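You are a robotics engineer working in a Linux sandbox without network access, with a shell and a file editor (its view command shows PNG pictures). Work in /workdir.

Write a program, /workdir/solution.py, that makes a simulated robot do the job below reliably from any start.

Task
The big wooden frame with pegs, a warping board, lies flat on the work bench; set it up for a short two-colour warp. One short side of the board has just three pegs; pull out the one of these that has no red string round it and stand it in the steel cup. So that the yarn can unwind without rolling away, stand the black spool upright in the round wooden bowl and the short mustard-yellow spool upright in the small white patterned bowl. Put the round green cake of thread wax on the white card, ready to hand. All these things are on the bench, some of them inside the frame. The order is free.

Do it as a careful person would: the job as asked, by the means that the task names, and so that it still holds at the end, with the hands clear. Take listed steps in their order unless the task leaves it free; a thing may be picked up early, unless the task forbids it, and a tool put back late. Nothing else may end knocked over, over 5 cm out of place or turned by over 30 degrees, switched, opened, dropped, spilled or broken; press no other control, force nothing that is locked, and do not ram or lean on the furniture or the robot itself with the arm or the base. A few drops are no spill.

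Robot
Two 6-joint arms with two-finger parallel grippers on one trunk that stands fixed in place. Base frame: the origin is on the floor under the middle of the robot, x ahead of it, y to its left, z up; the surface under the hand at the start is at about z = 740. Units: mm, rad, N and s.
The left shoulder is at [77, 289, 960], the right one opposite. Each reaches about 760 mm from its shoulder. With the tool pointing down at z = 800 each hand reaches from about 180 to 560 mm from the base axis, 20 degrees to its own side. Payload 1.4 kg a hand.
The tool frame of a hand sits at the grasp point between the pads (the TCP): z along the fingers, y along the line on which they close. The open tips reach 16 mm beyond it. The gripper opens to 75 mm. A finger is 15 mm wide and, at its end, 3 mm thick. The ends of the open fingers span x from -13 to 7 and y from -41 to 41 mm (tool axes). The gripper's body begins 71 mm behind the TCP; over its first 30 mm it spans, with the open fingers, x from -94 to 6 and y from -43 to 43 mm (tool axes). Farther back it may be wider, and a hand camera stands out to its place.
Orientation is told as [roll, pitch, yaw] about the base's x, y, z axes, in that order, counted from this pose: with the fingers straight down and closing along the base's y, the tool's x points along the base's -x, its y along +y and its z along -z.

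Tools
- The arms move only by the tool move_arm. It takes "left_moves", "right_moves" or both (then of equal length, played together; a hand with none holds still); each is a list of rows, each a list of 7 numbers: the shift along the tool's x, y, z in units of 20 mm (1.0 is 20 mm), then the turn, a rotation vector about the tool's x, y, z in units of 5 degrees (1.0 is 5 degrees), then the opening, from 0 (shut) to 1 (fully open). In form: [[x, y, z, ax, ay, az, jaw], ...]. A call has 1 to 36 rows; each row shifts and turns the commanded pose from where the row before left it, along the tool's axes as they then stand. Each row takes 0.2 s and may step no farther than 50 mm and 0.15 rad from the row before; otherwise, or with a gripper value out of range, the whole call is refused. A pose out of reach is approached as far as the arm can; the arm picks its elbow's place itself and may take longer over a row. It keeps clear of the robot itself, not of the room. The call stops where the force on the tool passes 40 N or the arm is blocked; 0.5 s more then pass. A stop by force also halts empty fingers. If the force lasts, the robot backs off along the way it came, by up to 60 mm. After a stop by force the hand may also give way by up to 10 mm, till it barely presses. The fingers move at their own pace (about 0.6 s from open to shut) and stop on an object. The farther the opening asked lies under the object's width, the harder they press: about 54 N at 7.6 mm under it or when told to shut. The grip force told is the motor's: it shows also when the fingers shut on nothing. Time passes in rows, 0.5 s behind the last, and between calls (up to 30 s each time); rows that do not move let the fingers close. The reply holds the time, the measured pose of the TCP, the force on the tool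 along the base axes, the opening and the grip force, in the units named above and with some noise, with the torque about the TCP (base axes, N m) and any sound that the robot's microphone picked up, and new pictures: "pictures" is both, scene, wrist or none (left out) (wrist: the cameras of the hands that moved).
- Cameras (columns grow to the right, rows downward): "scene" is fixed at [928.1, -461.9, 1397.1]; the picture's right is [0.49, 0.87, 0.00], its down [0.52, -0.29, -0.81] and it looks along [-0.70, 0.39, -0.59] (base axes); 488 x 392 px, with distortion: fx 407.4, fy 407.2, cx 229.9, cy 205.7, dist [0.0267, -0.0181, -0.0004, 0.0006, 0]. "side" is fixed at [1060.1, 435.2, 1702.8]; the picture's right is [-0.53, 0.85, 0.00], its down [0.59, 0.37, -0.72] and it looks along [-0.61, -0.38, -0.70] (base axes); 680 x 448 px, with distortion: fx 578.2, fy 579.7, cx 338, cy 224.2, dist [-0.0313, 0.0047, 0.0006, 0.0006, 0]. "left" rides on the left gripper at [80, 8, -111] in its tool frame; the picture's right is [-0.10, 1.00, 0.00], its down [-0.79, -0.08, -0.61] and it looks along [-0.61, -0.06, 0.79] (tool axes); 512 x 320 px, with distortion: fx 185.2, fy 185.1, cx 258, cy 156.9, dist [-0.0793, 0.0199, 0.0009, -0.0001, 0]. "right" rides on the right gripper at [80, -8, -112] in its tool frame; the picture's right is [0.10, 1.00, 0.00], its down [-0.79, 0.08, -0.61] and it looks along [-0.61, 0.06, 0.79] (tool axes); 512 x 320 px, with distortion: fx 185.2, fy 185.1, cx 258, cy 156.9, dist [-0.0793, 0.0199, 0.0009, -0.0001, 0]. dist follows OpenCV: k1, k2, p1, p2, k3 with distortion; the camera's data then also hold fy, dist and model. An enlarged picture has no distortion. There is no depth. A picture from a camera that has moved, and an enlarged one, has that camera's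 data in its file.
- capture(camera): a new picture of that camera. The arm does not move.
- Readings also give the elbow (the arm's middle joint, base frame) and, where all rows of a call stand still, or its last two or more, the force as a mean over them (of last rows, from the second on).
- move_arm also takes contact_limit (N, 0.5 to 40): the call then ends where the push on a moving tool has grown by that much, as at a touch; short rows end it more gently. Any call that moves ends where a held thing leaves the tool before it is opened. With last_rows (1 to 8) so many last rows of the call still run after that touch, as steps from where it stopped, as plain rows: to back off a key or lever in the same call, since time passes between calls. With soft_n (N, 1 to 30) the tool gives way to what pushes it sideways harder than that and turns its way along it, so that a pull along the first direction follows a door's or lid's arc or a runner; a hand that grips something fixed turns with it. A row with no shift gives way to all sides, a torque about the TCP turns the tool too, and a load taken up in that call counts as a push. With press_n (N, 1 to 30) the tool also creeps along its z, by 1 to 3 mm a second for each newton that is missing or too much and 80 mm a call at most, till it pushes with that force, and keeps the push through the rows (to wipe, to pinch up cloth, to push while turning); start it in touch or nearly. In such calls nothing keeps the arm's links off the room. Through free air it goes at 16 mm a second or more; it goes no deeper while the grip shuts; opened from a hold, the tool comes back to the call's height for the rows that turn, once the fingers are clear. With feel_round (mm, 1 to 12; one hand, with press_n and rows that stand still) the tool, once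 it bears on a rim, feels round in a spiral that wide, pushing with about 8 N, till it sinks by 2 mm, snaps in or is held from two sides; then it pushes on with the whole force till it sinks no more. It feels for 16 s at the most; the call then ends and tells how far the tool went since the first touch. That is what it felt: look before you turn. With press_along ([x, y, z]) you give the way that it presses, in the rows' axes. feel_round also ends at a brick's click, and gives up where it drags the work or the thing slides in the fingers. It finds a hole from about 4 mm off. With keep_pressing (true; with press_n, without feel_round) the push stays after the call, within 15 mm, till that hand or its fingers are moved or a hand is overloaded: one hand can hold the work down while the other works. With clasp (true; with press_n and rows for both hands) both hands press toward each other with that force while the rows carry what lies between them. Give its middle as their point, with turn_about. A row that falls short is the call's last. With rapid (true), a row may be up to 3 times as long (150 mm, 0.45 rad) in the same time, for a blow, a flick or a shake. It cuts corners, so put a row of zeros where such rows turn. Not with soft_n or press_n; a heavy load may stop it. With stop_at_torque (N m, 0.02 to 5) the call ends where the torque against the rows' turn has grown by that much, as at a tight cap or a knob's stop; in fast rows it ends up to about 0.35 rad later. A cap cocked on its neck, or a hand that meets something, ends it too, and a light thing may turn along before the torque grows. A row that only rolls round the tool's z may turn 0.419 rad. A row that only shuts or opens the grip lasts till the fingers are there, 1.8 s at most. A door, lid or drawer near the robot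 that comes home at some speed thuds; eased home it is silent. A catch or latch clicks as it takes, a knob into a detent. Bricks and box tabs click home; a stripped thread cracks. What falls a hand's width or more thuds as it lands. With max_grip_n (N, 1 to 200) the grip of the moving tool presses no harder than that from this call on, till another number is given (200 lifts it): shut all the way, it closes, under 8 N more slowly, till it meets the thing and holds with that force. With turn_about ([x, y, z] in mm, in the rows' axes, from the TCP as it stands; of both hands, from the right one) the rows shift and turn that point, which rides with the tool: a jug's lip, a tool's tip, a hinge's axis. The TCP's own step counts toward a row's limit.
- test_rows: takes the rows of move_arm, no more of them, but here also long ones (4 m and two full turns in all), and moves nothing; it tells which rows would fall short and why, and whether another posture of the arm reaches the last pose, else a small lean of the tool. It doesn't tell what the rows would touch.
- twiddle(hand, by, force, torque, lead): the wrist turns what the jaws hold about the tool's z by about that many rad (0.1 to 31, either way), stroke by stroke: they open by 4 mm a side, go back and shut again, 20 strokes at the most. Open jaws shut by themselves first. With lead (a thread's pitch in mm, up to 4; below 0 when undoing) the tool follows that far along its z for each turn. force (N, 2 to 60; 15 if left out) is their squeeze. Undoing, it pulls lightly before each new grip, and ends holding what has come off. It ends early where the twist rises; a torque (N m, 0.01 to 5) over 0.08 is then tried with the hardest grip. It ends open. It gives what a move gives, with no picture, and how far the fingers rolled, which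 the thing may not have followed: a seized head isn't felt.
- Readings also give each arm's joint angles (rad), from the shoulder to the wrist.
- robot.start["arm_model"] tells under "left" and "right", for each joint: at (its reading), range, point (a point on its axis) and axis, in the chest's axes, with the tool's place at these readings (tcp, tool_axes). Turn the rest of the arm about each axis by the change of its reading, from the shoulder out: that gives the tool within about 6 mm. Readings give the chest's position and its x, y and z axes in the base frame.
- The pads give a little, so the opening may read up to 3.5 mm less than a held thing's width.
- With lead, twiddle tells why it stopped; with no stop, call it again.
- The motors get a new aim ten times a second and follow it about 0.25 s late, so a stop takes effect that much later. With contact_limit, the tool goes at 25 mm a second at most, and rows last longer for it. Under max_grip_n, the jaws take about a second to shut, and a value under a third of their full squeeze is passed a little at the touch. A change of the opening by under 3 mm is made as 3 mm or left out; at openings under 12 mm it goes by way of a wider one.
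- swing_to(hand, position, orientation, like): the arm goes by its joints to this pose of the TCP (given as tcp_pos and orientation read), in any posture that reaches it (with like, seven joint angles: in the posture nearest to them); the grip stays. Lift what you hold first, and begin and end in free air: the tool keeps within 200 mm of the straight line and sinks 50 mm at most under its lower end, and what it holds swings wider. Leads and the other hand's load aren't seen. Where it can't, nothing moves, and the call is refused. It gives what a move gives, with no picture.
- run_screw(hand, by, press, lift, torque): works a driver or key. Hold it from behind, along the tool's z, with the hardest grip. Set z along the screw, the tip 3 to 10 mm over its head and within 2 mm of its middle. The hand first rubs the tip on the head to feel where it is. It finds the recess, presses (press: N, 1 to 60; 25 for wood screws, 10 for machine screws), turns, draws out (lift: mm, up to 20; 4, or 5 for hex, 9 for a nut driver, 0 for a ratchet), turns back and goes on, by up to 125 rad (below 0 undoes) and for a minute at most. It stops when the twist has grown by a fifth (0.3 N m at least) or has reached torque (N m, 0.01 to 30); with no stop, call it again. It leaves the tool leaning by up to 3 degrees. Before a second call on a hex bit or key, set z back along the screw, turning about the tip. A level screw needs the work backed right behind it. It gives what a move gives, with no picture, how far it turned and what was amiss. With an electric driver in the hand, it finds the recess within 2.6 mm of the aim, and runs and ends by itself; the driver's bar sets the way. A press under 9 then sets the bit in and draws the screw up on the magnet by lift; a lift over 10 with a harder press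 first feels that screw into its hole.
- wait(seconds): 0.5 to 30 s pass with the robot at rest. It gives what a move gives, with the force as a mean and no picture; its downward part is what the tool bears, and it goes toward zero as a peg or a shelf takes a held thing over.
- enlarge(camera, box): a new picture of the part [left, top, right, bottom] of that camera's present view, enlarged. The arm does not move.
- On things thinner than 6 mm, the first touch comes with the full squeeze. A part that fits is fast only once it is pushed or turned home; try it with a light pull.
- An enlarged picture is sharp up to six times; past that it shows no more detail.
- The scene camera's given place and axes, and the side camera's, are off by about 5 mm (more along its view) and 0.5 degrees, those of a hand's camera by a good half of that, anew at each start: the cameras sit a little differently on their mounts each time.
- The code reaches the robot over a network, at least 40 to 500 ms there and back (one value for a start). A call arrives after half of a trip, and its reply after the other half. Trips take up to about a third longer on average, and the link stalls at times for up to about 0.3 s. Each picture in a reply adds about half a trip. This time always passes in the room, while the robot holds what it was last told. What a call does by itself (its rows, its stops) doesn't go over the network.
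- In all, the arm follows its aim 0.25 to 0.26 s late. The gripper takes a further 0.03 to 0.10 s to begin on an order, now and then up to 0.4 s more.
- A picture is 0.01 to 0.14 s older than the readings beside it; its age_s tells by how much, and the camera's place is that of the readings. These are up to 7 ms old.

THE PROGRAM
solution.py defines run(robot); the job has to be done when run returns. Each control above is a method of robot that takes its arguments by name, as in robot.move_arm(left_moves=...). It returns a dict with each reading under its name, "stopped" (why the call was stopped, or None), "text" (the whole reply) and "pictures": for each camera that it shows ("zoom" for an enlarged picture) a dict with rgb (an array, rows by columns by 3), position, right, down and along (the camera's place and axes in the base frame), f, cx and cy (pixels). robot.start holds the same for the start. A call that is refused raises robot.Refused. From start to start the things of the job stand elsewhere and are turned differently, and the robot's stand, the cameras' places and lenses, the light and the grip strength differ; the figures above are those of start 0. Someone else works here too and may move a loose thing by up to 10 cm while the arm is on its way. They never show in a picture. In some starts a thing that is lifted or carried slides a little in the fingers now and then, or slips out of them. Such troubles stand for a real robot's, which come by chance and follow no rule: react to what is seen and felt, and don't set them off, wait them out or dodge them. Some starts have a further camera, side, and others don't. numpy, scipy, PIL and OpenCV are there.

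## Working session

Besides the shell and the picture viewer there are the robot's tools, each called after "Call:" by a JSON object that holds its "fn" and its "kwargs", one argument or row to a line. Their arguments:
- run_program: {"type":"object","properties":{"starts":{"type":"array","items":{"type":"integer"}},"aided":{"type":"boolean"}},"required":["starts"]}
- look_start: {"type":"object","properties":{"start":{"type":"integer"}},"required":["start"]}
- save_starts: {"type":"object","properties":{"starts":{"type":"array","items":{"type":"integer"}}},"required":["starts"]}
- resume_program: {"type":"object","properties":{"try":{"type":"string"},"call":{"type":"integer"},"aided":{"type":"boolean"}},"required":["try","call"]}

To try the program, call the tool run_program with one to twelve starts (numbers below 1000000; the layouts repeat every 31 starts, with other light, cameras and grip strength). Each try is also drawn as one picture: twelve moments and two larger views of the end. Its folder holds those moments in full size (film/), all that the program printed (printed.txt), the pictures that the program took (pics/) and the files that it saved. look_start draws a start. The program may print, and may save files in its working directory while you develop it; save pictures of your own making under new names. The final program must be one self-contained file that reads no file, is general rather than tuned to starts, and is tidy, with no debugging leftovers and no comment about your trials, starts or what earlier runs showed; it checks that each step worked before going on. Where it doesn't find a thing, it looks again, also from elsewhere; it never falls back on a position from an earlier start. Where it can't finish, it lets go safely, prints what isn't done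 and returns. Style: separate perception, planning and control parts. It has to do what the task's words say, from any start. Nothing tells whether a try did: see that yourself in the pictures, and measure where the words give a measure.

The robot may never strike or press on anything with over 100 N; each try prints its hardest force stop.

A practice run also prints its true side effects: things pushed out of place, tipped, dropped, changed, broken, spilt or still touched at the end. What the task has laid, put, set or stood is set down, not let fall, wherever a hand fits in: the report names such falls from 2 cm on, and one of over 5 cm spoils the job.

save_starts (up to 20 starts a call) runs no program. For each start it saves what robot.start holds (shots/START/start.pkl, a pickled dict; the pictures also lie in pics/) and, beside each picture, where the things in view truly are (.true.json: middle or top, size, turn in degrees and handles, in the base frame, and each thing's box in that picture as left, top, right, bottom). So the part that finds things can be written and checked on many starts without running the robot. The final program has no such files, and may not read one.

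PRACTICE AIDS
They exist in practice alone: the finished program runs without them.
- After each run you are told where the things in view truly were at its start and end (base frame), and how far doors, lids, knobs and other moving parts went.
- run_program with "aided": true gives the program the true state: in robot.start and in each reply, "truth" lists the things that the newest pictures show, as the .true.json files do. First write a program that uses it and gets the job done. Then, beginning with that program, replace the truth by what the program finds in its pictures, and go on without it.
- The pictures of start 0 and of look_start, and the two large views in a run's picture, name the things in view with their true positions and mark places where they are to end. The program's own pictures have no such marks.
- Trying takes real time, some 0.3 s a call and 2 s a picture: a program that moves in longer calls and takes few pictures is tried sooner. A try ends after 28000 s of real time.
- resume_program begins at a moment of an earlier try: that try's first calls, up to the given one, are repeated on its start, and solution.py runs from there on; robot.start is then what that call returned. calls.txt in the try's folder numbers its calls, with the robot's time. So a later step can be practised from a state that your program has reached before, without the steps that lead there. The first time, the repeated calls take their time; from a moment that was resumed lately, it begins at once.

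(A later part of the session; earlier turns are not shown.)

Call:
{"fn": "run_program", "kwargs": {
  "starts": [3012,3013,3014,3015,3016,3017,3018,3019,3020,3021,3022,3023]
}}

```text
start 3012: the program ran to its end; ended at 304 s after 181 calls; force stops 0; side effects: none; picture: runs/039_start3012/film.png
truly, at the start (base frame, mm): idle peg middle [380.0, -144.0, 863.0], turned -90.0 degrees; steel cup top [360.0, 100.0, 744.0], turned -90.0 degrees; yarn spool middle [370.0, 260.0, 797.0], turned -90.0 degrees; wooden bowl top [500.0, 190.0, 747.0], turned -90.0 degrees; yarn spool middle [230.0, -265.0, 779.0], turned 131.0 degrees; patterned bowl top [380.0, -332.0, 744.0], turned -79.0 degrees; wax cake middle [420.0, 0.0, 748.0], turned -90.0 degrees; warp card middle [510.0, 70.0, 740.0], turned -86.0 degrees; steel cup middle [360.0, 100.0, 798.0], turned -90.0 degrees; patterned bowl middle [380.0, -332.0, 768.0], turned -79.0 degrees; wooden bowl middle [500.0, 190.0, 770.0], turned -90.0 degrees; zero key middle [562.0, -501.0, 775.0], slid to -0.0 (shut 0.0, open 4.0); end counter middle [550.0, -520.0, 757.0], turned -90.0 degrees; count key middle [562.0, -535.0, 775.0], slid to -0.0 (shut 0.0, open 4.0); warping board middle [515.0, 295.0, 776.0], turned -90.0 degrees; old warp slip middle [515.0, -75.0, 740.0], its own corners [[483.0, -9.0, 740.0], [472.0, -135.0, 740.0], [547.0, -142.0, 740.0], [558.0, -15.0, 740.0]], 100% lying open
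truly, at the end (base frame, mm): idle peg middle [361.0, 99.0, 832.0], turned -67.0 degrees; steel cup top [360.0, 100.0, 744.0], turned -90.0 degrees; yarn spool middle [500.0, 187.0, 803.0], turned -98.0 degrees; wooden bowl top [500.0, 190.0, 747.0], turned -90.0 degrees; yarn spool middle [381.0, -331.0, 782.0], turned 79.0 degrees; patterned bowl top [380.0, -332.0, 744.0], turned -79.0 degrees; wax cake middle [510.0, 69.0, 749.0], turned -121.0 degrees; warp card middle [509.0, 69.0, 740.0], turned -86.0 degrees; patterned bowl middle [380.0, -332.0, 768.0], turned -79.0 degrees; start ring middle [478.0, 437.0, 743.0], turned -90.0 degrees; warping board middle [515.0, 295.0, 776.0], turned -90.0 degrees; steel cup middle [360.0, 100.0, 798.0], turned -90.0 degrees; idle peg middle [312.0, 743.0, 840.0], turned -90.0 degrees; zero key middle [562.0, -501.0, 775.0], slid to -0.0 (shut 0.0, open 4.0); idle peg middle [381.0, 743.0, 841.0], turned -90.0 degrees; wooden bowl middle [500.0, 190.0, 770.0], turned -90.0 degrees
truly, parts that move: zero key slides from 0 (shut) to 4 (open) mm: -0 at the start, -0 to -0 on the way, -0 at the end; count key slides from 0 (shut) to 4 (open) mm: -0 at the start, -0 to -0 on the way, -0 at the end; tool drawer slides from 0 (shut) to 300 (open) mm: 0 at the start, 0 to 0 on the way, 0 at the end

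start 3013: the program ran to its end; ended at 255 s after 166 calls; force stops 0; side effects: none; picture: runs/039_start3013/film.png
truly, at the start (base frame, mm): idle peg middle [430.0, -194.0, 863.0], turned -90.0 degrees; steel cup top [410.0, 50.0, 744.0], turned -90.0 degrees; yarn spool middle [420.0, 210.0, 797.0], turned -90.0 degrees; wooden bowl top [550.0, 140.0, 747.0], turned -90.0 degrees; yarn spool middle [317.0, -373.0, 779.0], turned -126.0 degrees; patterned bowl top [421.0, -403.0, 744.0], turned 3.0 degrees; wax cake middle [470.0, -50.0, 748.0], turned -90.0 degrees; warp card middle [560.0, 20.0, 740.0], turned -86.0 degrees; steel cup middle [410.0, 50.0, 798.0], turned -90.0 degrees; patterned bowl middle [421.0, -403.0, 768.0], turned 3.0 degrees; wooden bowl middle [550.0, 140.0, 770.0], turned -90.0 degrees; warping board middle [565.0, 245.0, 776.0], turned -90.0 degrees
truly, at the end (base frame, mm): idle peg middle [411.0, 51.0, 832.0], turned -58.0 degrees; steel cup top [410.0, 50.0, 744.0], turned -90.0 degrees; yarn spool middle [552.0, 136.0, 803.0], turned -90.0 degrees; wooden bowl top [550.0, 140.0, 747.0], turned -90.0 degrees; yarn spool middle [421.0, -403.0, 782.0], turned -94.0 degrees; patterned bowl top [421.0, -403.0, 744.0], turned 4.0 degrees; wax cake middle [563.0, 17.0, 749.0], turned -112.0 degrees; warp card middle [561.0, 19.0, 740.0], turned -86.0 degrees; patterned bowl middle [421.0, -403.0, 768.0], turned 4.0 degrees; idle peg middle [362.0, 693.0, 840.0], turned -90.0 degrees; start ring middle [528.0, 387.0, 743.0], turned -90.0 degrees; idle peg middle [431.0, 693.0, 841.0], turned -90.0 degrees; warping board middle [564.0, 245.0, 776.0], turned -90.0 degrees; tool drawer middle [436.0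, -268.0, 626.0], slid to 0.0 (shut 0.0, open 300.0); steel cup middle [410.0, 50.0, 798.0], turned -90.0 degrees; zero key middle [612.0, -551.0, 775.0], slid to -0.0 (shut 0.0, open 4.0)
truly, parts that move: tool drawer slides from 0 (shut) to 300 (open) mm: 0 at the start, 0 to 0 on the way, 0 at the end; count key slides from 0 (shut) to 4 (open) mm: -0 at the start, -0 to -0 on the way, -0 at the end; zero key slides from 0 (shut) to 4 (open) mm: -0 at the start, -0 to -0 on the way, -0 at the end

start 3014: the program ran to its end; ended at 255 s after 183 calls; force stops 0; side effects: none; picture: runs/039_start3014/film.png
truly, at the start (base frame, mm): idle peg middle [430.0, -144.0, 863.0], turned -90.0 degrees; steel cup top [410.0, 100.0, 744.0], turned -90.0 degrees; yarn spool middle [420.0, 260.0, 797.0], turned -90.0 degrees; wooden bowl top [550.0, 190.0, 747.0], turned -90.0 degrees; yarn spool middle [277.0, -238.0, 779.0], turned 123.0 degrees; patterned bowl top [409.0, -365.0, 744.0], turned 78.0 degrees; wax cake middle [470.0, 0.0, 748.0], turned -90.0 degrees; warp card middle [560.0, 70.0, 740.0], turned -86.0 degrees; steel cup middle [410.0, 100.0, 798.0], turned -90.0 degrees; patterned bowl middle [409.0, -365.0, 768.0], turned 78.0 degrees; wooden bowl middle [550.0, 190.0, 770.0], turned -90.0 degrees; warping board middle [565.0, 295.0, 776.0], turned -90.0 degrees; old warp slip middle [565.0, -75.0, 740.0], its own corners [[533.0, -9.0, 740.0], [522.0, -135.0, 740.0], [597.0, -142.0, 740.0], [608.0, -15.0, 740.0]], 100% lying open; spare peg middle [615.0, 293.0, 753.0], turned -90.0 degrees; spare peg middle [615.0, 323.0, 753.0], turned -90.0 degrees; zero key middle [612.0, -501.0, 775.0], slid to -0.0 (shut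 0.0, open 4.0)
truly, at the end (base frame, mm): idle peg middle [416.0, 97.0, 832.0], turned -67.0 degrees; steel cup top [410.0, 100.0, 744.0], turned -90.0 degrees; yarn spool middle [552.0, 186.0, 803.0], turned -97.0 degrees; wooden bowl top [550.0, 190.0, 747.0], turned -90.0 degrees; yarn spool middle [411.0, -365.0, 783.0], turned 19.0 degrees; patterned bowl top [409.0, -365.0, 744.0], turned 78.0 degrees; wax cake middle [560.0, 69.0, 749.0], turned -37.0 degrees; warp card middle [560.0, 70.0, 740.0], turned -86.0 degrees; patterned bowl middle [409.0, -365.0, 768.0], turned 78.0 degrees; start ring middle [528.0, 437.0, 743.0], turned -90.0 degrees; warping board middle [564.0, 295.0, 776.0], turned -90.0 degrees; steel cup middle [410.0, 100.0, 798.0], turned -90.0 degrees; wooden bowl middle [550.0, 190.0, 770.0], turned -90.0 degrees; zero key middle [612.0, -501.0, 775.0], slid to -0.0 (shut 0.0, open 4.0); end counter middle [600.0, -520.0, 757.0], turned -90.0 degrees; spare peg middle [615.0, 353.0, 753.0], turned -90.0 degrees
truly, parts that move: zero key slides from 0 (shut) to 4 (open) mm: -0 at the start, -0 to -0 on the way, -0 at the end; tool drawer slides from 0 (shut) to 300 (open) mm: 0 at the start, 0 to 0 on the way, 0 at the end; count key slides from 0 (shut) to 4 (open) mm: -0 at the start, -0 to -0 on the way, -0 at the end

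start 3015: the program ran to its end; ended at 385 s after 239 calls; force stops 0; side effects: none; picture: runs/039_start3015/film.png
truly, at the start (base frame, mm): idle peg middle [430.0, -144.0, 863.0], turned -90.0 degrees; steel cup top [410.0, 100.0, 744.0], turned -90.0 degrees; yarn spool middle [420.0, 260.0, 797.0], turned -90.0 degrees; wooden bowl top [550.0, 190.0, 747.0], turned -90.0 degrees; yarn spool middle [301.0, -346.0, 779.0], turned -85.0 degrees; patterned bowl top [455.0, -356.0, 744.0], turned -167.0 degrees; wax cake middle [470.0, 0.0, 748.0], turned -90.0 degrees; warp card middle [560.0, 70.0, 740.0], turned -86.0 degrees; steel cup middle [410.0, 100.0, 798.0], turned -90.0 degrees; patterned bowl middle [455.0, -356.0, 768.0], turned -167.0 degrees; end peg middle [637.0, -145.0, 866.0], turned -90.0 degrees; wooden bowl middle [550.0, 190.0, 770.0], turned -90.0 degrees; old warp slip middle [565.0, -75.0, 740.0], its own corners [[533.0, -9.0, 740.0], [522.0, -135.0, 740.0], [597.0, -142.0, 740.0], [608.0, -15.0, 740.0]], 100% lying open; pencil middle [600.0, -165.0, 744.0], turned -2.0 degrees; tool drawer middle [436.0, -218.0, 626.0], slid to 0.0 (shut 0.0, open 300.0); warping board middle [565.0, 295.0, 776.0], turned -90.0 degrees
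truly, at the end (base frame, mm): idle peg middle [415.0, 99.0, 832.0], turned -65.0 degrees; steel cup top [410.0, 100.0, 744.0], turned -90.0 degrees; yarn spool middle [554.0, 187.0, 803.0], turned -97.0 degrees; wooden bowl top [550.0, 190.0, 747.0], turned -90.0 degrees; yarn spool middle [456.0, -356.0, 782.0], turned -39.0 degrees; patterned bowl top [455.0, -356.0, 744.0], turned -167.0 degrees; wax cake middle [563.0, 67.0, 749.0], turned -112.0 degrees; warp card middle [560.0, 70.0, 740.0], turned -86.0 degrees; patterned bowl middle [455.0, -356.0, 768.0], turned -167.0 degrees; start ring middle [528.0, 437.0, 743.0], turned -90.0 degrees; idle peg middle [362.0, 743.0, 840.0], turned -90.0 degrees; steel cup middle [410.0, 100.0, 798.0], turned -90.0 degrees; warping board middle [564.0, 295.0, 776.0], turned -90.0 degrees; idle peg middle [431.0, 743.0, 841.0], turned -90.0 degrees; wooden bowl middle [550.0, 190.0, 770.0], turned -90.0 degrees; zero key middle [612.0, -501.0, 775.0], slid to -0.0 (shut 0.0, open 4.0)
truly, parts that move: tool drawer slides from 0 (shut) to 300 (open) mm: 0 at the start, 0 to 0 on the way, 0 at the end; zero key slides from 0 (shut) to 4 (open) mm: -0 at the start, -0 to -0 on the way, -0 at the end; count key slides from 0 (shut) to 4 (open) mm: -0 at the start, -0 to -0 on the way, -0 at the end
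Setback: the wax is not where it was.
Setback: the card calls for a new grasp.

start 3016: the program ran to its end; ended at 248 s after 170 calls; force stops 0; side effects: none; picture: runs/039_start3016/film.png
truly, at the start (base frame, mm): idle peg middle [430.0, -194.0, 863.0], turned -90.0 degrees; steel cup top [410.0, 50.0, 744.0], turned -90.0 degrees; yarn spool middle [420.0, 210.0, 797.0], turned -90.0 degrees; wooden bowl top [550.0, 140.0, 747.0], turned -90.0 degrees; yarn spool middle [352.0, -370.0, 779.0], turned 47.0 degrees; patterned bowl top [457.0, -331.0, 744.0], turned -88.0 degrees; wax cake middle [470.0, -50.0, 748.0], turned -90.0 degrees; warp card middle [560.0, 20.0, 740.0], turned -86.0 degrees; steel cup middle [410.0, 50.0, 798.0], turned -90.0 degrees; wooden bowl middle [550.0, 140.0, 770.0], turned -90.0 degrees; patterned bowl middle [457.0, -331.0, 768.0], turned -88.0 degrees; warping board middle [565.0, 245.0, 776.0], turned -90.0 degrees; old warp slip middle [565.0, -125.0, 740.0], its own corners [[533.0, -59.0, 740.0], [522.0, -185.0, 740.0], [597.0, -192.0, 740.0], [608.0, -65.0, 740.0]], 100% lying open; zero key middle [612.0, -551.0, 775.0], slid to -0.0 (shut 0.0, open 4.0); spare peg middle [615.0, 243.0, 753.0], turned -90.0 degrees; end counter middle [600.0, -570.0, 757.0], turned -90.0 degrees
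truly, at the end (base frame, mm): idle peg middle [412.0, 50.0, 832.0], turned -58.0 degrees; steel cup top [410.0, 50.0, 744.0], turned -90.0 degrees; yarn spool middle [553.0, 138.0, 803.0], turned -88.0 degrees; wooden bowl top [550.0, 140.0, 747.0], turned -90.0 degrees; yarn spool middle [458.0, -331.0, 782.0], turned 54.0 degrees; patterned bowl top [457.0, -331.0, 744.0], turned -88.0 degrees; wax cake middle [561.0, 18.0, 749.0], turned -112.0 degrees; warp card middle [559.0, 20.0, 740.0], turned -86.0 degrees; patterned bowl middle [457.0, -331.0, 768.0], turned -88.0 degrees; idle peg middle [362.0, 693.0, 840.0], turned -90.0 degrees; start ring middle [528.0, 387.0, 743.0], turned -90.0 degrees; idle peg middle [431.0, 693.0, 841.0], turned -90.0 degrees; warping board middle [564.0, 245.0, 776.0], turned -90.0 degrees; tool drawer middle [436.0, -268.0, 626.0], slid to 0.0 (shut 0.0, open 300.0); steel cup middle [410.0, 50.0, 798.0], turned -90.0 degrees; zero key middle [612.0, -551.0, 775.0], slid to -0.0 (shut 0.0, open 4.0)
truly, parts that move: zero key slides from 0 (shut) to 4 (open) mm: -0 at the start, -0 to -0 on the way, -0 at the end; tool drawer slides from 0 (shut) to 300 (open) mm: 0 at the start, 0 to 0 on the way, 0 at the end; count key slides from 0 (shut) to 4 (open) mm: -0 at the start, -0 to -0 on the way, -0 at the end

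start 3017: the program ran to its end; ended at 315 s after 185 calls; force stops 0; side effects: none; picture: runs/039_start3017/film.png
truly, at the start (base frame, mm): idle peg middle [380.0, -144.0, 863.0], turned -90.0 degrees; steel cup top [360.0, 100.0, 744.0], turned -90.0 degrees; yarn spool middle [370.0, 260.0, 797.0], turned -90.0 degrees; wooden bowl top [500.0, 190.0, 747.0], turned -90.0 degrees; yarn spool middle [272.0, -310.0, 779.0], turned -71.0 degrees; patterned bowl top [395.0, -310.0, 744.0], turned 22.0 degrees; wax cake middle [420.0, 0.0, 748.0], turned -90.0 degrees; warp card middle [510.0, 70.0, 740.0], turned -86.0 degrees; steel cup middle [360.0, 100.0, 798.0], turned -90.0 degrees; wooden bowl middle [500.0, 190.0, 770.0], turned -90.0 degrees; patterned bowl middle [395.0, -310.0, 768.0], turned 22.0 degrees; warping board middle [515.0, 295.0, 776.0], turned -90.0 degrees; spare peg middle [565.0, 293.0, 753.0], turned -90.0 degrees; old warp slip middle [515.0, -75.0, 740.0], its own corners [[483.0, -9.0, 740.0], [472.0, -135.0, 740.0], [547.0, -142.0, 740.0], [558.0, -15.0, 740.0]], 100% lying open; spare peg middle [565.0, 323.0, 753.0], turned -90.0 degrees; zero key middle [562.0, -501.0, 775.0], slid to -0.0 (shut 0.0, open 4.0)
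truly, at the end (base frame, mm): idle peg middle [361.0, 99.0, 832.0], turned -74.0 degrees; steel cup top [360.0, 100.0, 744.0], turned -90.0 degrees; yarn spool middle [502.0, 187.0, 803.0], turned -97.0 degrees; wooden bowl top [500.0, 190.0, 747.0], turned -90.0 degrees; yarn spool middle [395.0, -310.0, 782.0], turned -145.0 degrees; patterned bowl top [395.0, -310.0, 744.0], turned 22.0 degrees; wax cake middle [511.0, 70.0, 749.0], turned -120.0 degrees; warp card middle [510.0, 70.0, 740.0], turned -86.0 degrees; patterned bowl middle [395.0, -310.0, 768.0], turned 22.0 degrees; start ring middle [478.0, 437.0, 743.0], turned -90.0 degrees; warping board middle [515.0, 295.0, 776.0], turned -90.0 degrees; idle peg middle [312.0, 743.0, 840.0], turned -90.0 degrees; steel cup middle [360.0, 100.0, 798.0], turned -90.0 degrees; zero key middle [562.0, -501.0, 775.0], slid to -0.0 (shut 0.0, open 4.0); end counter middle [550.0, -520.0, 757.0], turned -90.0 degrees; idle peg middle [381.0, 743.0, 841.0], turned -90.0 degrees
truly, parts that move: zero key slides from 0 (shut) to 4 (open) mm: -0 at the start, -0 to -0 on the way, -0 at the end; tool drawer slides from 0 (shut) to 300 (open) mm: 0 at the start, 0 to 0 on the way, 0 at the end; count key slides from 0 (shut) to 4 (open) mm: -0 at the start, -0 to -0 on the way, -0 at the end

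start 3018: the program ran to its end; ended at 281 s after 180 calls; force stops 0; side effects: none; picture: runs/039_start3018/film.png
truly, at the start (base frame, mm): idle peg middle [430.0, -144.0, 863.0], turned -90.0 degrees; steel cup top [410.0, 100.0, 744.0], turned -90.0 degrees; yarn spool middle [420.0, 260.0, 797.0], turned -90.0 degrees; wooden bowl top [550.0, 190.0, 747.0], turned -90.0 degrees; yarn spool middle [367.0, -380.0, 779.0], turned 9.0 degrees; patterned bowl top [360.0, -265.0, 744.0], turned -86.0 degrees; wax cake middle [470.0, 0.0, 748.0], turned -90.0 degrees; warp card middle [560.0, 70.0, 740.0], turned -86.0 degrees; steel cup middle [410.0, 100.0, 798.0], turned -90.0 degrees; patterned bowl middle [360.0, -265.0, 768.0], turned -86.0 degrees; wooden bowl middle [550.0, 190.0, 770.0], turned -90.0 degrees; zero key middle [612.0, -501.0, 775.0], slid to -0.0 (shut 0.0, open 4.0); end counter middle [600.0, -520.0, 757.0], turned -90.0 degrees; count key middle [612.0, -535.0, 775.0], slid to -0.0 (shut 0.0, open 4.0); warping board middle [565.0, 295.0, 776.0], turned -90.0 degrees
truly, at the end (base frame, mm): idle peg middle [414.0, 96.0, 832.0], turned -67.0 degrees; steel cup top [410.0, 100.0, 744.0], turned -90.0 degrees; yarn spool middle [553.0, 187.0, 803.0], turned -97.0 degrees; wooden bowl top [550.0, 190.0, 747.0], turned -90.0 degrees; yarn spool middle [361.0, -263.0, 782.0], turned 32.0 degrees; patterned bowl top [360.0, -265.0, 744.0], turned -86.0 degrees; wax cake middle [560.0, 69.0, 749.0], turned -112.0 degrees; warp card middle [560.0, 70.0, 740.0], turned -86.0 degrees; patterned bowl middle [360.0, -265.0, 768.0], turned -86.0 degrees; start ring middle [528.0, 437.0, 743.0], turned -90.0 degrees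; warping board middle [564.0, 295.0, 776.0], turned -90.0 degrees; idle peg middle [362.0, 743.0, 840.0], turned -90.0 degrees; steel cup middle [410.0, 100.0, 798.0], turned -90.0 degrees; idle peg middle [431.0, 743.0, 841.0], turned -90.0 degrees; wooden bowl middle [550.0, 190.0, 770.0], turned -90.0 degrees; zero key middle [612.0, -501.0, 775.0], slid to -0.0 (shut 0.0, open 4.0)
truly, parts that move: zero key slides from 0 (shut) to 4 (open) mm: -0 at the start, -0 to -0 on the way, -0 at the end; count key slides from 0 (shut) to 4 (open) mm: -0 at the start, -0 to -0 on the way, -0 at the end; tool drawer slides from 0 (shut) to 300 (open) mm: 0 at the start, 0 to 0 on the way, 0 at the end

start 3019: the program ran to its end; ended at 251 s after 169 calls; force stops 0; side effects: none; picture: runs/039_start3019/film.png
truly, at the start (base frame, mm): idle peg middle [430.0, -94.0, 863.0], turned -90.0 degrees; steel cup top [410.0, 150.0, 744.0], turned -90.0 degrees; yarn spool middle [420.0, 310.0, 797.0], turned -90.0 degrees; wooden bowl top [550.0, 240.0, 747.0], turned -90.0 degrees; yarn spool middle [326.0, -310.0, 779.0], turned 9.0 degrees; patterned bowl top [443.0, -302.0, 744.0], turned -46.0 degrees; wax cake middle [470.0, 50.0, 748.0], turned -90.0 degrees; warp card middle [560.0, 120.0, 740.0], turned -86.0 degrees; steel cup middle [410.0, 150.0, 798.0], turned -90.0 degrees; patterned bowl middle [443.0, -302.0, 768.0], turned -46.0 degrees; end peg middle [637.0, -95.0, 866.0], turned -90.0 degrees; wooden bowl middle [550.0, 240.0, 770.0], turned -90.0 degrees; old warp slip middle [565.0, -25.0, 740.0], its own corners [[533.0, 41.0, 740.0], [522.0, -85.0, 740.0], [597.0, -92.0, 740.0], [608.0, 35.0, 740.0]], 100% lying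 open; pencil middle [600.0, -115.0, 744.0], turned -2.0 degrees; tool drawer middle [436.0, -168.0, 626.0], slid to 0.0 (shut 0.0, open 300.0); warping board middle [565.0, 345.0, 776.0], turned -90.0 degrees
truly, at the end (base frame, mm): idle peg middle [411.0, 151.0, 832.0], turned -67.0 degrees; steel cup top [410.0, 150.0, 744.0], turned -90.0 degrees; yarn spool middle [551.0, 238.0, 803.0], turned -97.0 degrees; wooden bowl top [550.0, 240.0, 747.0], turned -90.0 degrees; yarn spool middle [441.0, -303.0, 782.0], turned 40.0 degrees; patterned bowl top [443.0, -302.0, 744.0], turned -46.0 degrees; wax cake middle [561.0, 118.0, 749.0], turned -112.0 degrees; warp card middle [560.0, 120.0, 740.0], turned -86.0 degrees; patterned bowl middle [443.0, -302.0, 768.0], turned -46.0 degrees; steel cup middle [410.0, 150.0, 798.0], turned -90.0 degrees; start ring middle [528.0, 487.0, 743.0], turned -90.0 degrees; warping board middle [565.0, 345.0, 776.0], turned -90.0 degrees; wooden bowl middle [550.0, 240.0, 770.0], turned -90.0 degrees; end counter middle [600.0, -470.0, 757.0], turned -90.0 degrees; count key middle [612.0, -485.0, 775.0], slid to -0.0 (shut 0.0, open 4.0); idle peg middle [362.0, 793.0, 840.0], turned -90.0 degrees
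truly, parts that move: tool drawer slides from 0 (shut) to 300 (open) mm: 0 at the start, 0 to 0 on the way, 0 at the end; zero key slides from 0 (shut) to 4 (open) mm: -0 at the start, -0 to -0 on the way, -0 at the end; count key slides from 0 (shut) to 4 (open) mm: -0 at the start, -0 to -0 on the way, -0 at the end; shuttle drawer slides from 0 (shut) to 300 (open) mm: 0 at the start, 0 to 0 on the way, 0 at the end

start 3020: the program ran to its end; ended at 245 s after 171 calls; force stops 0; side effects: none; picture: runs/039_start3020/film.png
truly, at the start (base frame, mm): idle peg middle [480.0, -144.0, 863.0], turned -90.0 degrees; steel cup top [460.0, 100.0, 744.0], turned -90.0 degrees; yarn spool middle [470.0, 260.0, 797.0], turned -90.0 degrees; wooden bowl top [600.0, 190.0, 747.0], turned -90.0 degrees; yarn spool middle [460.0, -238.0, 779.0], turned -32.0 degrees; patterned bowl top [514.0, -341.0, 744.0], turned 95.0 degrees; wax cake middle [520.0, 0.0, 748.0], turned -90.0 degrees; warp card middle [610.0, 70.0, 740.0], turned -86.0 degrees; steel cup middle [460.0, 100.0, 798.0], turned -90.0 degrees; patterned bowl middle [514.0, -341.0, 768.0], turned 95.0 degrees; wooden bowl middle [600.0, 190.0, 770.0], turned -90.0 degrees; warping board middle [615.0, 295.0, 776.0], turned -90.0 degrees; old warp slip middle [615.0, -75.0, 740.0], its own corners [[583.0, -9.0, 740.0], [572.0, -135.0, 740.0], [647.0, -142.0, 740.0], [658.0, -15.0, 740.0]], 100% lying open
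truly, at the end (base frame, mm): idle peg middle [463.0, 103.0, 832.0], turned -67.0 degrees; steel cup top [460.0, 100.0, 744.0], turned -90.0 degrees; yarn spool middle [600.0, 188.0, 803.0], turned -98.0 degrees; wooden bowl top [599.0, 191.0, 747.0], turned -91.0 degrees; yarn spool middle [511.0, -341.0, 782.0], turned -47.0 degrees; patterned bowl top [514.0, -341.0, 744.0], turned 95.0 degrees; wax cake middle [613.0, 67.0, 749.0], turned -102.0 degrees; warp card middle [610.0, 70.0, 740.0], turned -86.0 degrees; patterned bowl middle [514.0, -341.0, 768.0], turned 95.0 degrees; idle peg middle [412.0, 743.0, 840.0], turned -90.0 degrees; start ring middle [578.0, 437.0, 743.0], turned -90.0 degrees; steel cup middle [460.0, 100.0, 798.0], turned -90.0 degrees; shuttle drawer middle [487.0, 457.0, 626.0], slid to 0.0 (shut 0.0, open 300.0); idle peg middle [481.0, 743.0, 841.0], turned -90.0 degrees; warping board middle [614.0, 295.0, 776.0], turned -90.0 degrees
truly, parts that move: tool drawer slides from 0 (shut) to 300 (open) mm: 0 at the start, 0 to 0 on the way, 0 at the end; shuttle drawer slides from 0 (shut) to 300 (open) mm: 0 at the start, 0 to 0 on the way, 0 at the end; zero key slides from 0 (shut) to 4 (open) mm: -0 at the start, -0 to -0 on the way, -0 at the end; count key slides from 0 (shut) to 4 (open) mm: -0 at the start, -0 to -0 on the way, -0 at the end

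start 3021: the program ran to its end; ended at 223 s after 171 calls; force stops 0; side effects: none; picture: runs/039_start3021/film.png
truly, at the start (base frame, mm): idle peg middle [430.0, -194.0, 863.0], turned -90.0 degrees; steel cup top [410.0, 50.0, 744.0], turned -90.0 degrees; yarn spool middle [420.0, 210.0, 797.0], turned -90.0 degrees; wooden bowl top [550.0, 140.0, 747.0], turned -90.0 degrees; yarn spool middle [304.0, -397.0, 779.0], turned 1.0 degrees; patterned bowl top [432.0, -326.0, 744.0], turned 18.0 degrees; wax cake middle [470.0, -50.0, 748.0], turned -90.0 degrees; warp card middle [560.0, 20.0, 740.0], turned -86.0 degrees; steel cup middle [410.0, 50.0, 798.0], turned -90.0 degrees; wooden bowl middle [550.0, 140.0, 770.0], turned -90.0 degrees; patterned bowl middle [432.0, -326.0, 768.0], turned 18.0 degrees; warping board middle [565.0, 245.0, 776.0], turned -90.0 degrees; spare peg middle [615.0, 243.0, 753.0], turned -90.0 degrees; spare peg middle [615.0, 273.0, 753.0], turned -90.0 degrees; peg tray middle [615.0, 275.0, 754.0], turned -90.0 degrees; old warp slip middle [565.0, -125.0, 740.0], its own corners [[533.0, -59.0, 740.0], [522.0, -185.0, 740.0], [597.0, -192.0, 740.0], [608.0, -65.0, 740.0]], 100% lying open
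truly, at the end (base frame, mm): idle peg middle [410.0, 52.0, 832.0], turned -57.0 degrees; steel cup top [410.0, 50.0, 744.0], turned -90.0 degrees; yarn spool middle [551.0, 139.0, 803.0], turned -90.0 degrees; wooden bowl top [550.0, 140.0, 747.0], turned -90.0 degrees; yarn spool middle [433.0, -324.0, 782.0], turned 47.0 degrees; patterned bowl top [432.0, -326.0, 744.0], turned 18.0 degrees; wax cake middle [562.0, 17.0, 749.0], turned -110.0 degrees; warp card middle [560.0, 20.0, 740.0], turned -86.0 degrees; patterned bowl middle [432.0, -326.0, 768.0], turned 18.0 degrees; idle peg middle [362.0, 693.0, 840.0], turned -90.0 degrees; start ring middle [528.0, 387.0, 743.0], turned -90.0 degrees; idle peg middle [431.0, 693.0, 841.0], turned -90.0 degrees; warping board middle [564.0, 245.0, 776.0], turned -90.0 degrees; tool drawer middle [436.0, -268.0, 626.0], slid to 0.0 (shut 0.0, open 300.0); steel cup middle [410.0, 50.0, 798.0], turned -90.0 degrees; zero key middle [612.0, -551.0, 775.0], slid to -0.0 (shut 0.0, open 4.0)
truly, parts that move: tool drawer slides from 0 (shut) to 300 (open) mm: 0 at the start, 0 to 0 on the way, 0 at the end; zero key slides from 0 (shut) to 4 (open) mm: -0 at the start, -0 to -0 on the way, -0 at the end; count key slides from 0 (shut) to 4 (open) mm: -0 at the start, -0 to -0 on the way, -0 at the end

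start 3022: the program ran to its end; ended at 251 s after 195 calls; force stops 0; side effects: none; picture: runs/039_start3022/film.png
truly, at the start (base frame, mm): idle peg middle [480.0, -194.0, 863.0], turned -90.0 degrees; steel cup top [460.0, 50.0, 744.0], turned -90.0 degrees; yarn spool middle [470.0, 210.0, 797.0], turned -90.0 degrees; wooden bowl top [600.0, 140.0, 747.0], turned -90.0 degrees; yarn spool middle [324.0, -408.0, 779.0], turned -60.0 degrees; patterned bowl top [477.0, -416.0, 744.0], turned 64.0 degrees; wax cake middle [520.0, -50.0, 748.0], turned -90.0 degrees; warp card middle [610.0, 20.0, 740.0], turned -86.0 degrees; steel cup middle [460.0, 50.0, 798.0], turned -90.0 degrees; wooden bowl middle [600.0, 140.0, 770.0], turned -90.0 degrees; patterned bowl middle [477.0, -416.0, 768.0], turned 64.0 degrees; warping board middle [615.0, 245.0, 776.0], turned -90.0 degrees; spare peg middle [665.0, 243.0, 753.0], turned -90.0 degrees; start ring middle [578.0, 387.0, 743.0], turned -90.0 degrees; spare peg middle [665.0, 273.0, 753.0], turned -90.0 degrees; peg tray middle [665.0, 275.0, 754.0], turned -90.0 degrees
truly, at the end (base frame, mm): idle peg middle [465.0, 53.0, 832.0], turned -67.0 degrees; steel cup top [460.0, 50.0, 744.0], turned -90.0 degrees; yarn spool middle [600.0, 140.0, 803.0], turned -90.0 degrees; wooden bowl top [598.0, 143.0, 747.0], turned -93.0 degrees; yarn spool middle [479.0, -415.0, 782.0], turned -44.0 degrees; patterned bowl top [477.0, -416.0, 744.0], turned 64.0 degrees; wax cake middle [614.0, 16.0, 749.0], turned -142.0 degrees; warp card middle [611.0, 20.0, 740.0], turned -86.0 degrees; patterned bowl middle [477.0, -416.0, 768.0], turned 64.0 degrees; idle peg middle [412.0, 693.0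, 840.0], turned -90.0 degrees; idle peg middle [481.0, 693.0, 841.0], turned -90.0 degrees; start ring middle [578.0, 387.0, 743.0], turned -90.0 degrees; shuttle drawer middle [486.0, 407.0, 626.0], slid to 0.0 (shut 0.0, open 300.0); warping board middle [614.0, 245.0, 776.0], turned -90.0 degrees; tool drawer middle [486.0, -268.0, 626.0], slid to 0.0 (shut 0.0, open 300.0)
truly, parts that move: shuttle drawer slides from 0 (shut) to 300 (open) mm: 0 at the start, 0 to 0 on the way, 0 at the end; tool drawer slides from 0 (shut) to 300 (open) mm: 0 at the start, 0 to 0 on the way, 0 at the end; zero key slides from 0 (shut) to 4 (open) mm: -0 at the start, -0 to -0 on the way, -0 at the end; count key slides from 0 (shut) to 4 (open) mm: -0 at the start, -0 to -0 on the way, -0 at the end
Setback: the wax is not where it was.

start 3023: the program ran to its end; ended at 270 s after 187 calls; force stops 0; side effects: none; picture: runs/039_start3023/film.png
truly, at the start (base frame, mm): idle peg middle [430.0, -194.0, 863.0], turned -90.0 degrees; steel cup top [410.0, 50.0, 744.0], turned -90.0 degrees; yarn spool middle [420.0, 210.0, 797.0], turned -90.0 degrees; wooden bowl top [550.0, 140.0, 747.0], turned -90.0 degrees; yarn spool middle [338.0, -403.0, 779.0], turned 90.0 degrees; patterned bowl top [429.0, -419.0, 744.0], turned 89.0 degrees; wax cake middle [470.0, -50.0, 748.0], turned -90.0 degrees; warp card middle [560.0, 20.0, 740.0], turned -86.0 degrees; steel cup middle [410.0, 50.0, 798.0], turned -90.0 degrees; patterned bowl middle [429.0, -419.0, 768.0], turned 89.0 degrees; wooden bowl middle [550.0, 140.0, 770.0], turned -90.0 degrees; old warp slip middle [565.0, -125.0, 740.0], its own corners [[533.0, -59.0, 740.0], [522.0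, -185.0, 740.0], [597.0, -192.0, 740.0], [608.0, -65.0, 740.0]], 100% lying open; warping board middle [565.0, 245.0, 776.0], turned -90.0 degrees; zero key middle [612.0, -551.0, 775.0], slid to -0.0 (shut 0.0, open 4.0); end counter middle [600.0, -570.0, 757.0], turned -90.0 degrees; count key middle [612.0, -585.0, 775.0], slid to -0.0 (shut 0.0, open 4.0)
truly, at the end (base frame, mm): idle peg middle [412.0, 52.0, 832.0], turned -59.0 degrees; steel cup top [410.0, 50.0, 744.0], turned -90.0 degrees; yarn spool middle [555.0, 137.0, 803.0], turned -97.0 degrees; wooden bowl top [550.0, 140.0, 747.0], turned -90.0 degrees; yarn spool middle [430.0, -419.0, 782.0], turned 82.0 degrees; patterned bowl top [429.0, -419.0, 744.0], turned 89.0 degrees; wax cake middle [564.0, 23.0, 749.0], turned -105.0 degrees; warp card middle [562.0, 21.0, 740.0], turned -86.0 degrees; patterned bowl middle [429.0, -419.0, 768.0], turned 89.0 degrees; idle peg middle [362.0, 693.0, 840.0], turned -90.0 degrees; idle peg middle [431.0, 693.0, 841.0], turned -90.0 degrees; start ring middle [528.0, 387.0, 743.0], turned -90.0 degrees; shuttle drawer middle [436.0, 407.0, 626.0], slid to 0.0 (shut 0.0, open 300.0); warping board middle [565.0, 245.0, 776.0], turned -90.0 degrees; tool drawer middle [436.0, -268.0, 626.0], slid to 0.0 (shut 0.0, open 300.0); steel cup middle [410.0, 50.0, 798.0], turned -90.0 degrees
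truly, parts that move: zero key slides from 0 (shut) to 4 (open) mm: -0 at the start, -0 to -0 on the way, -0 at the end; count key slides from 0 (shut) to 4 (open) mm: -0 at the start, -0 to -0 on the way, -0 at the end; shuttle drawer slides from 0 (shut) to 300 (open) mm: 0 at the start, 0 to 0 on the way, 0 at the end; tool drawer slides from 0 (shut) to 300 (open) mm: 0 at the start, 0 to 0 on the way, 0 at the end
Setback: the mustard spool is not where it was.
```

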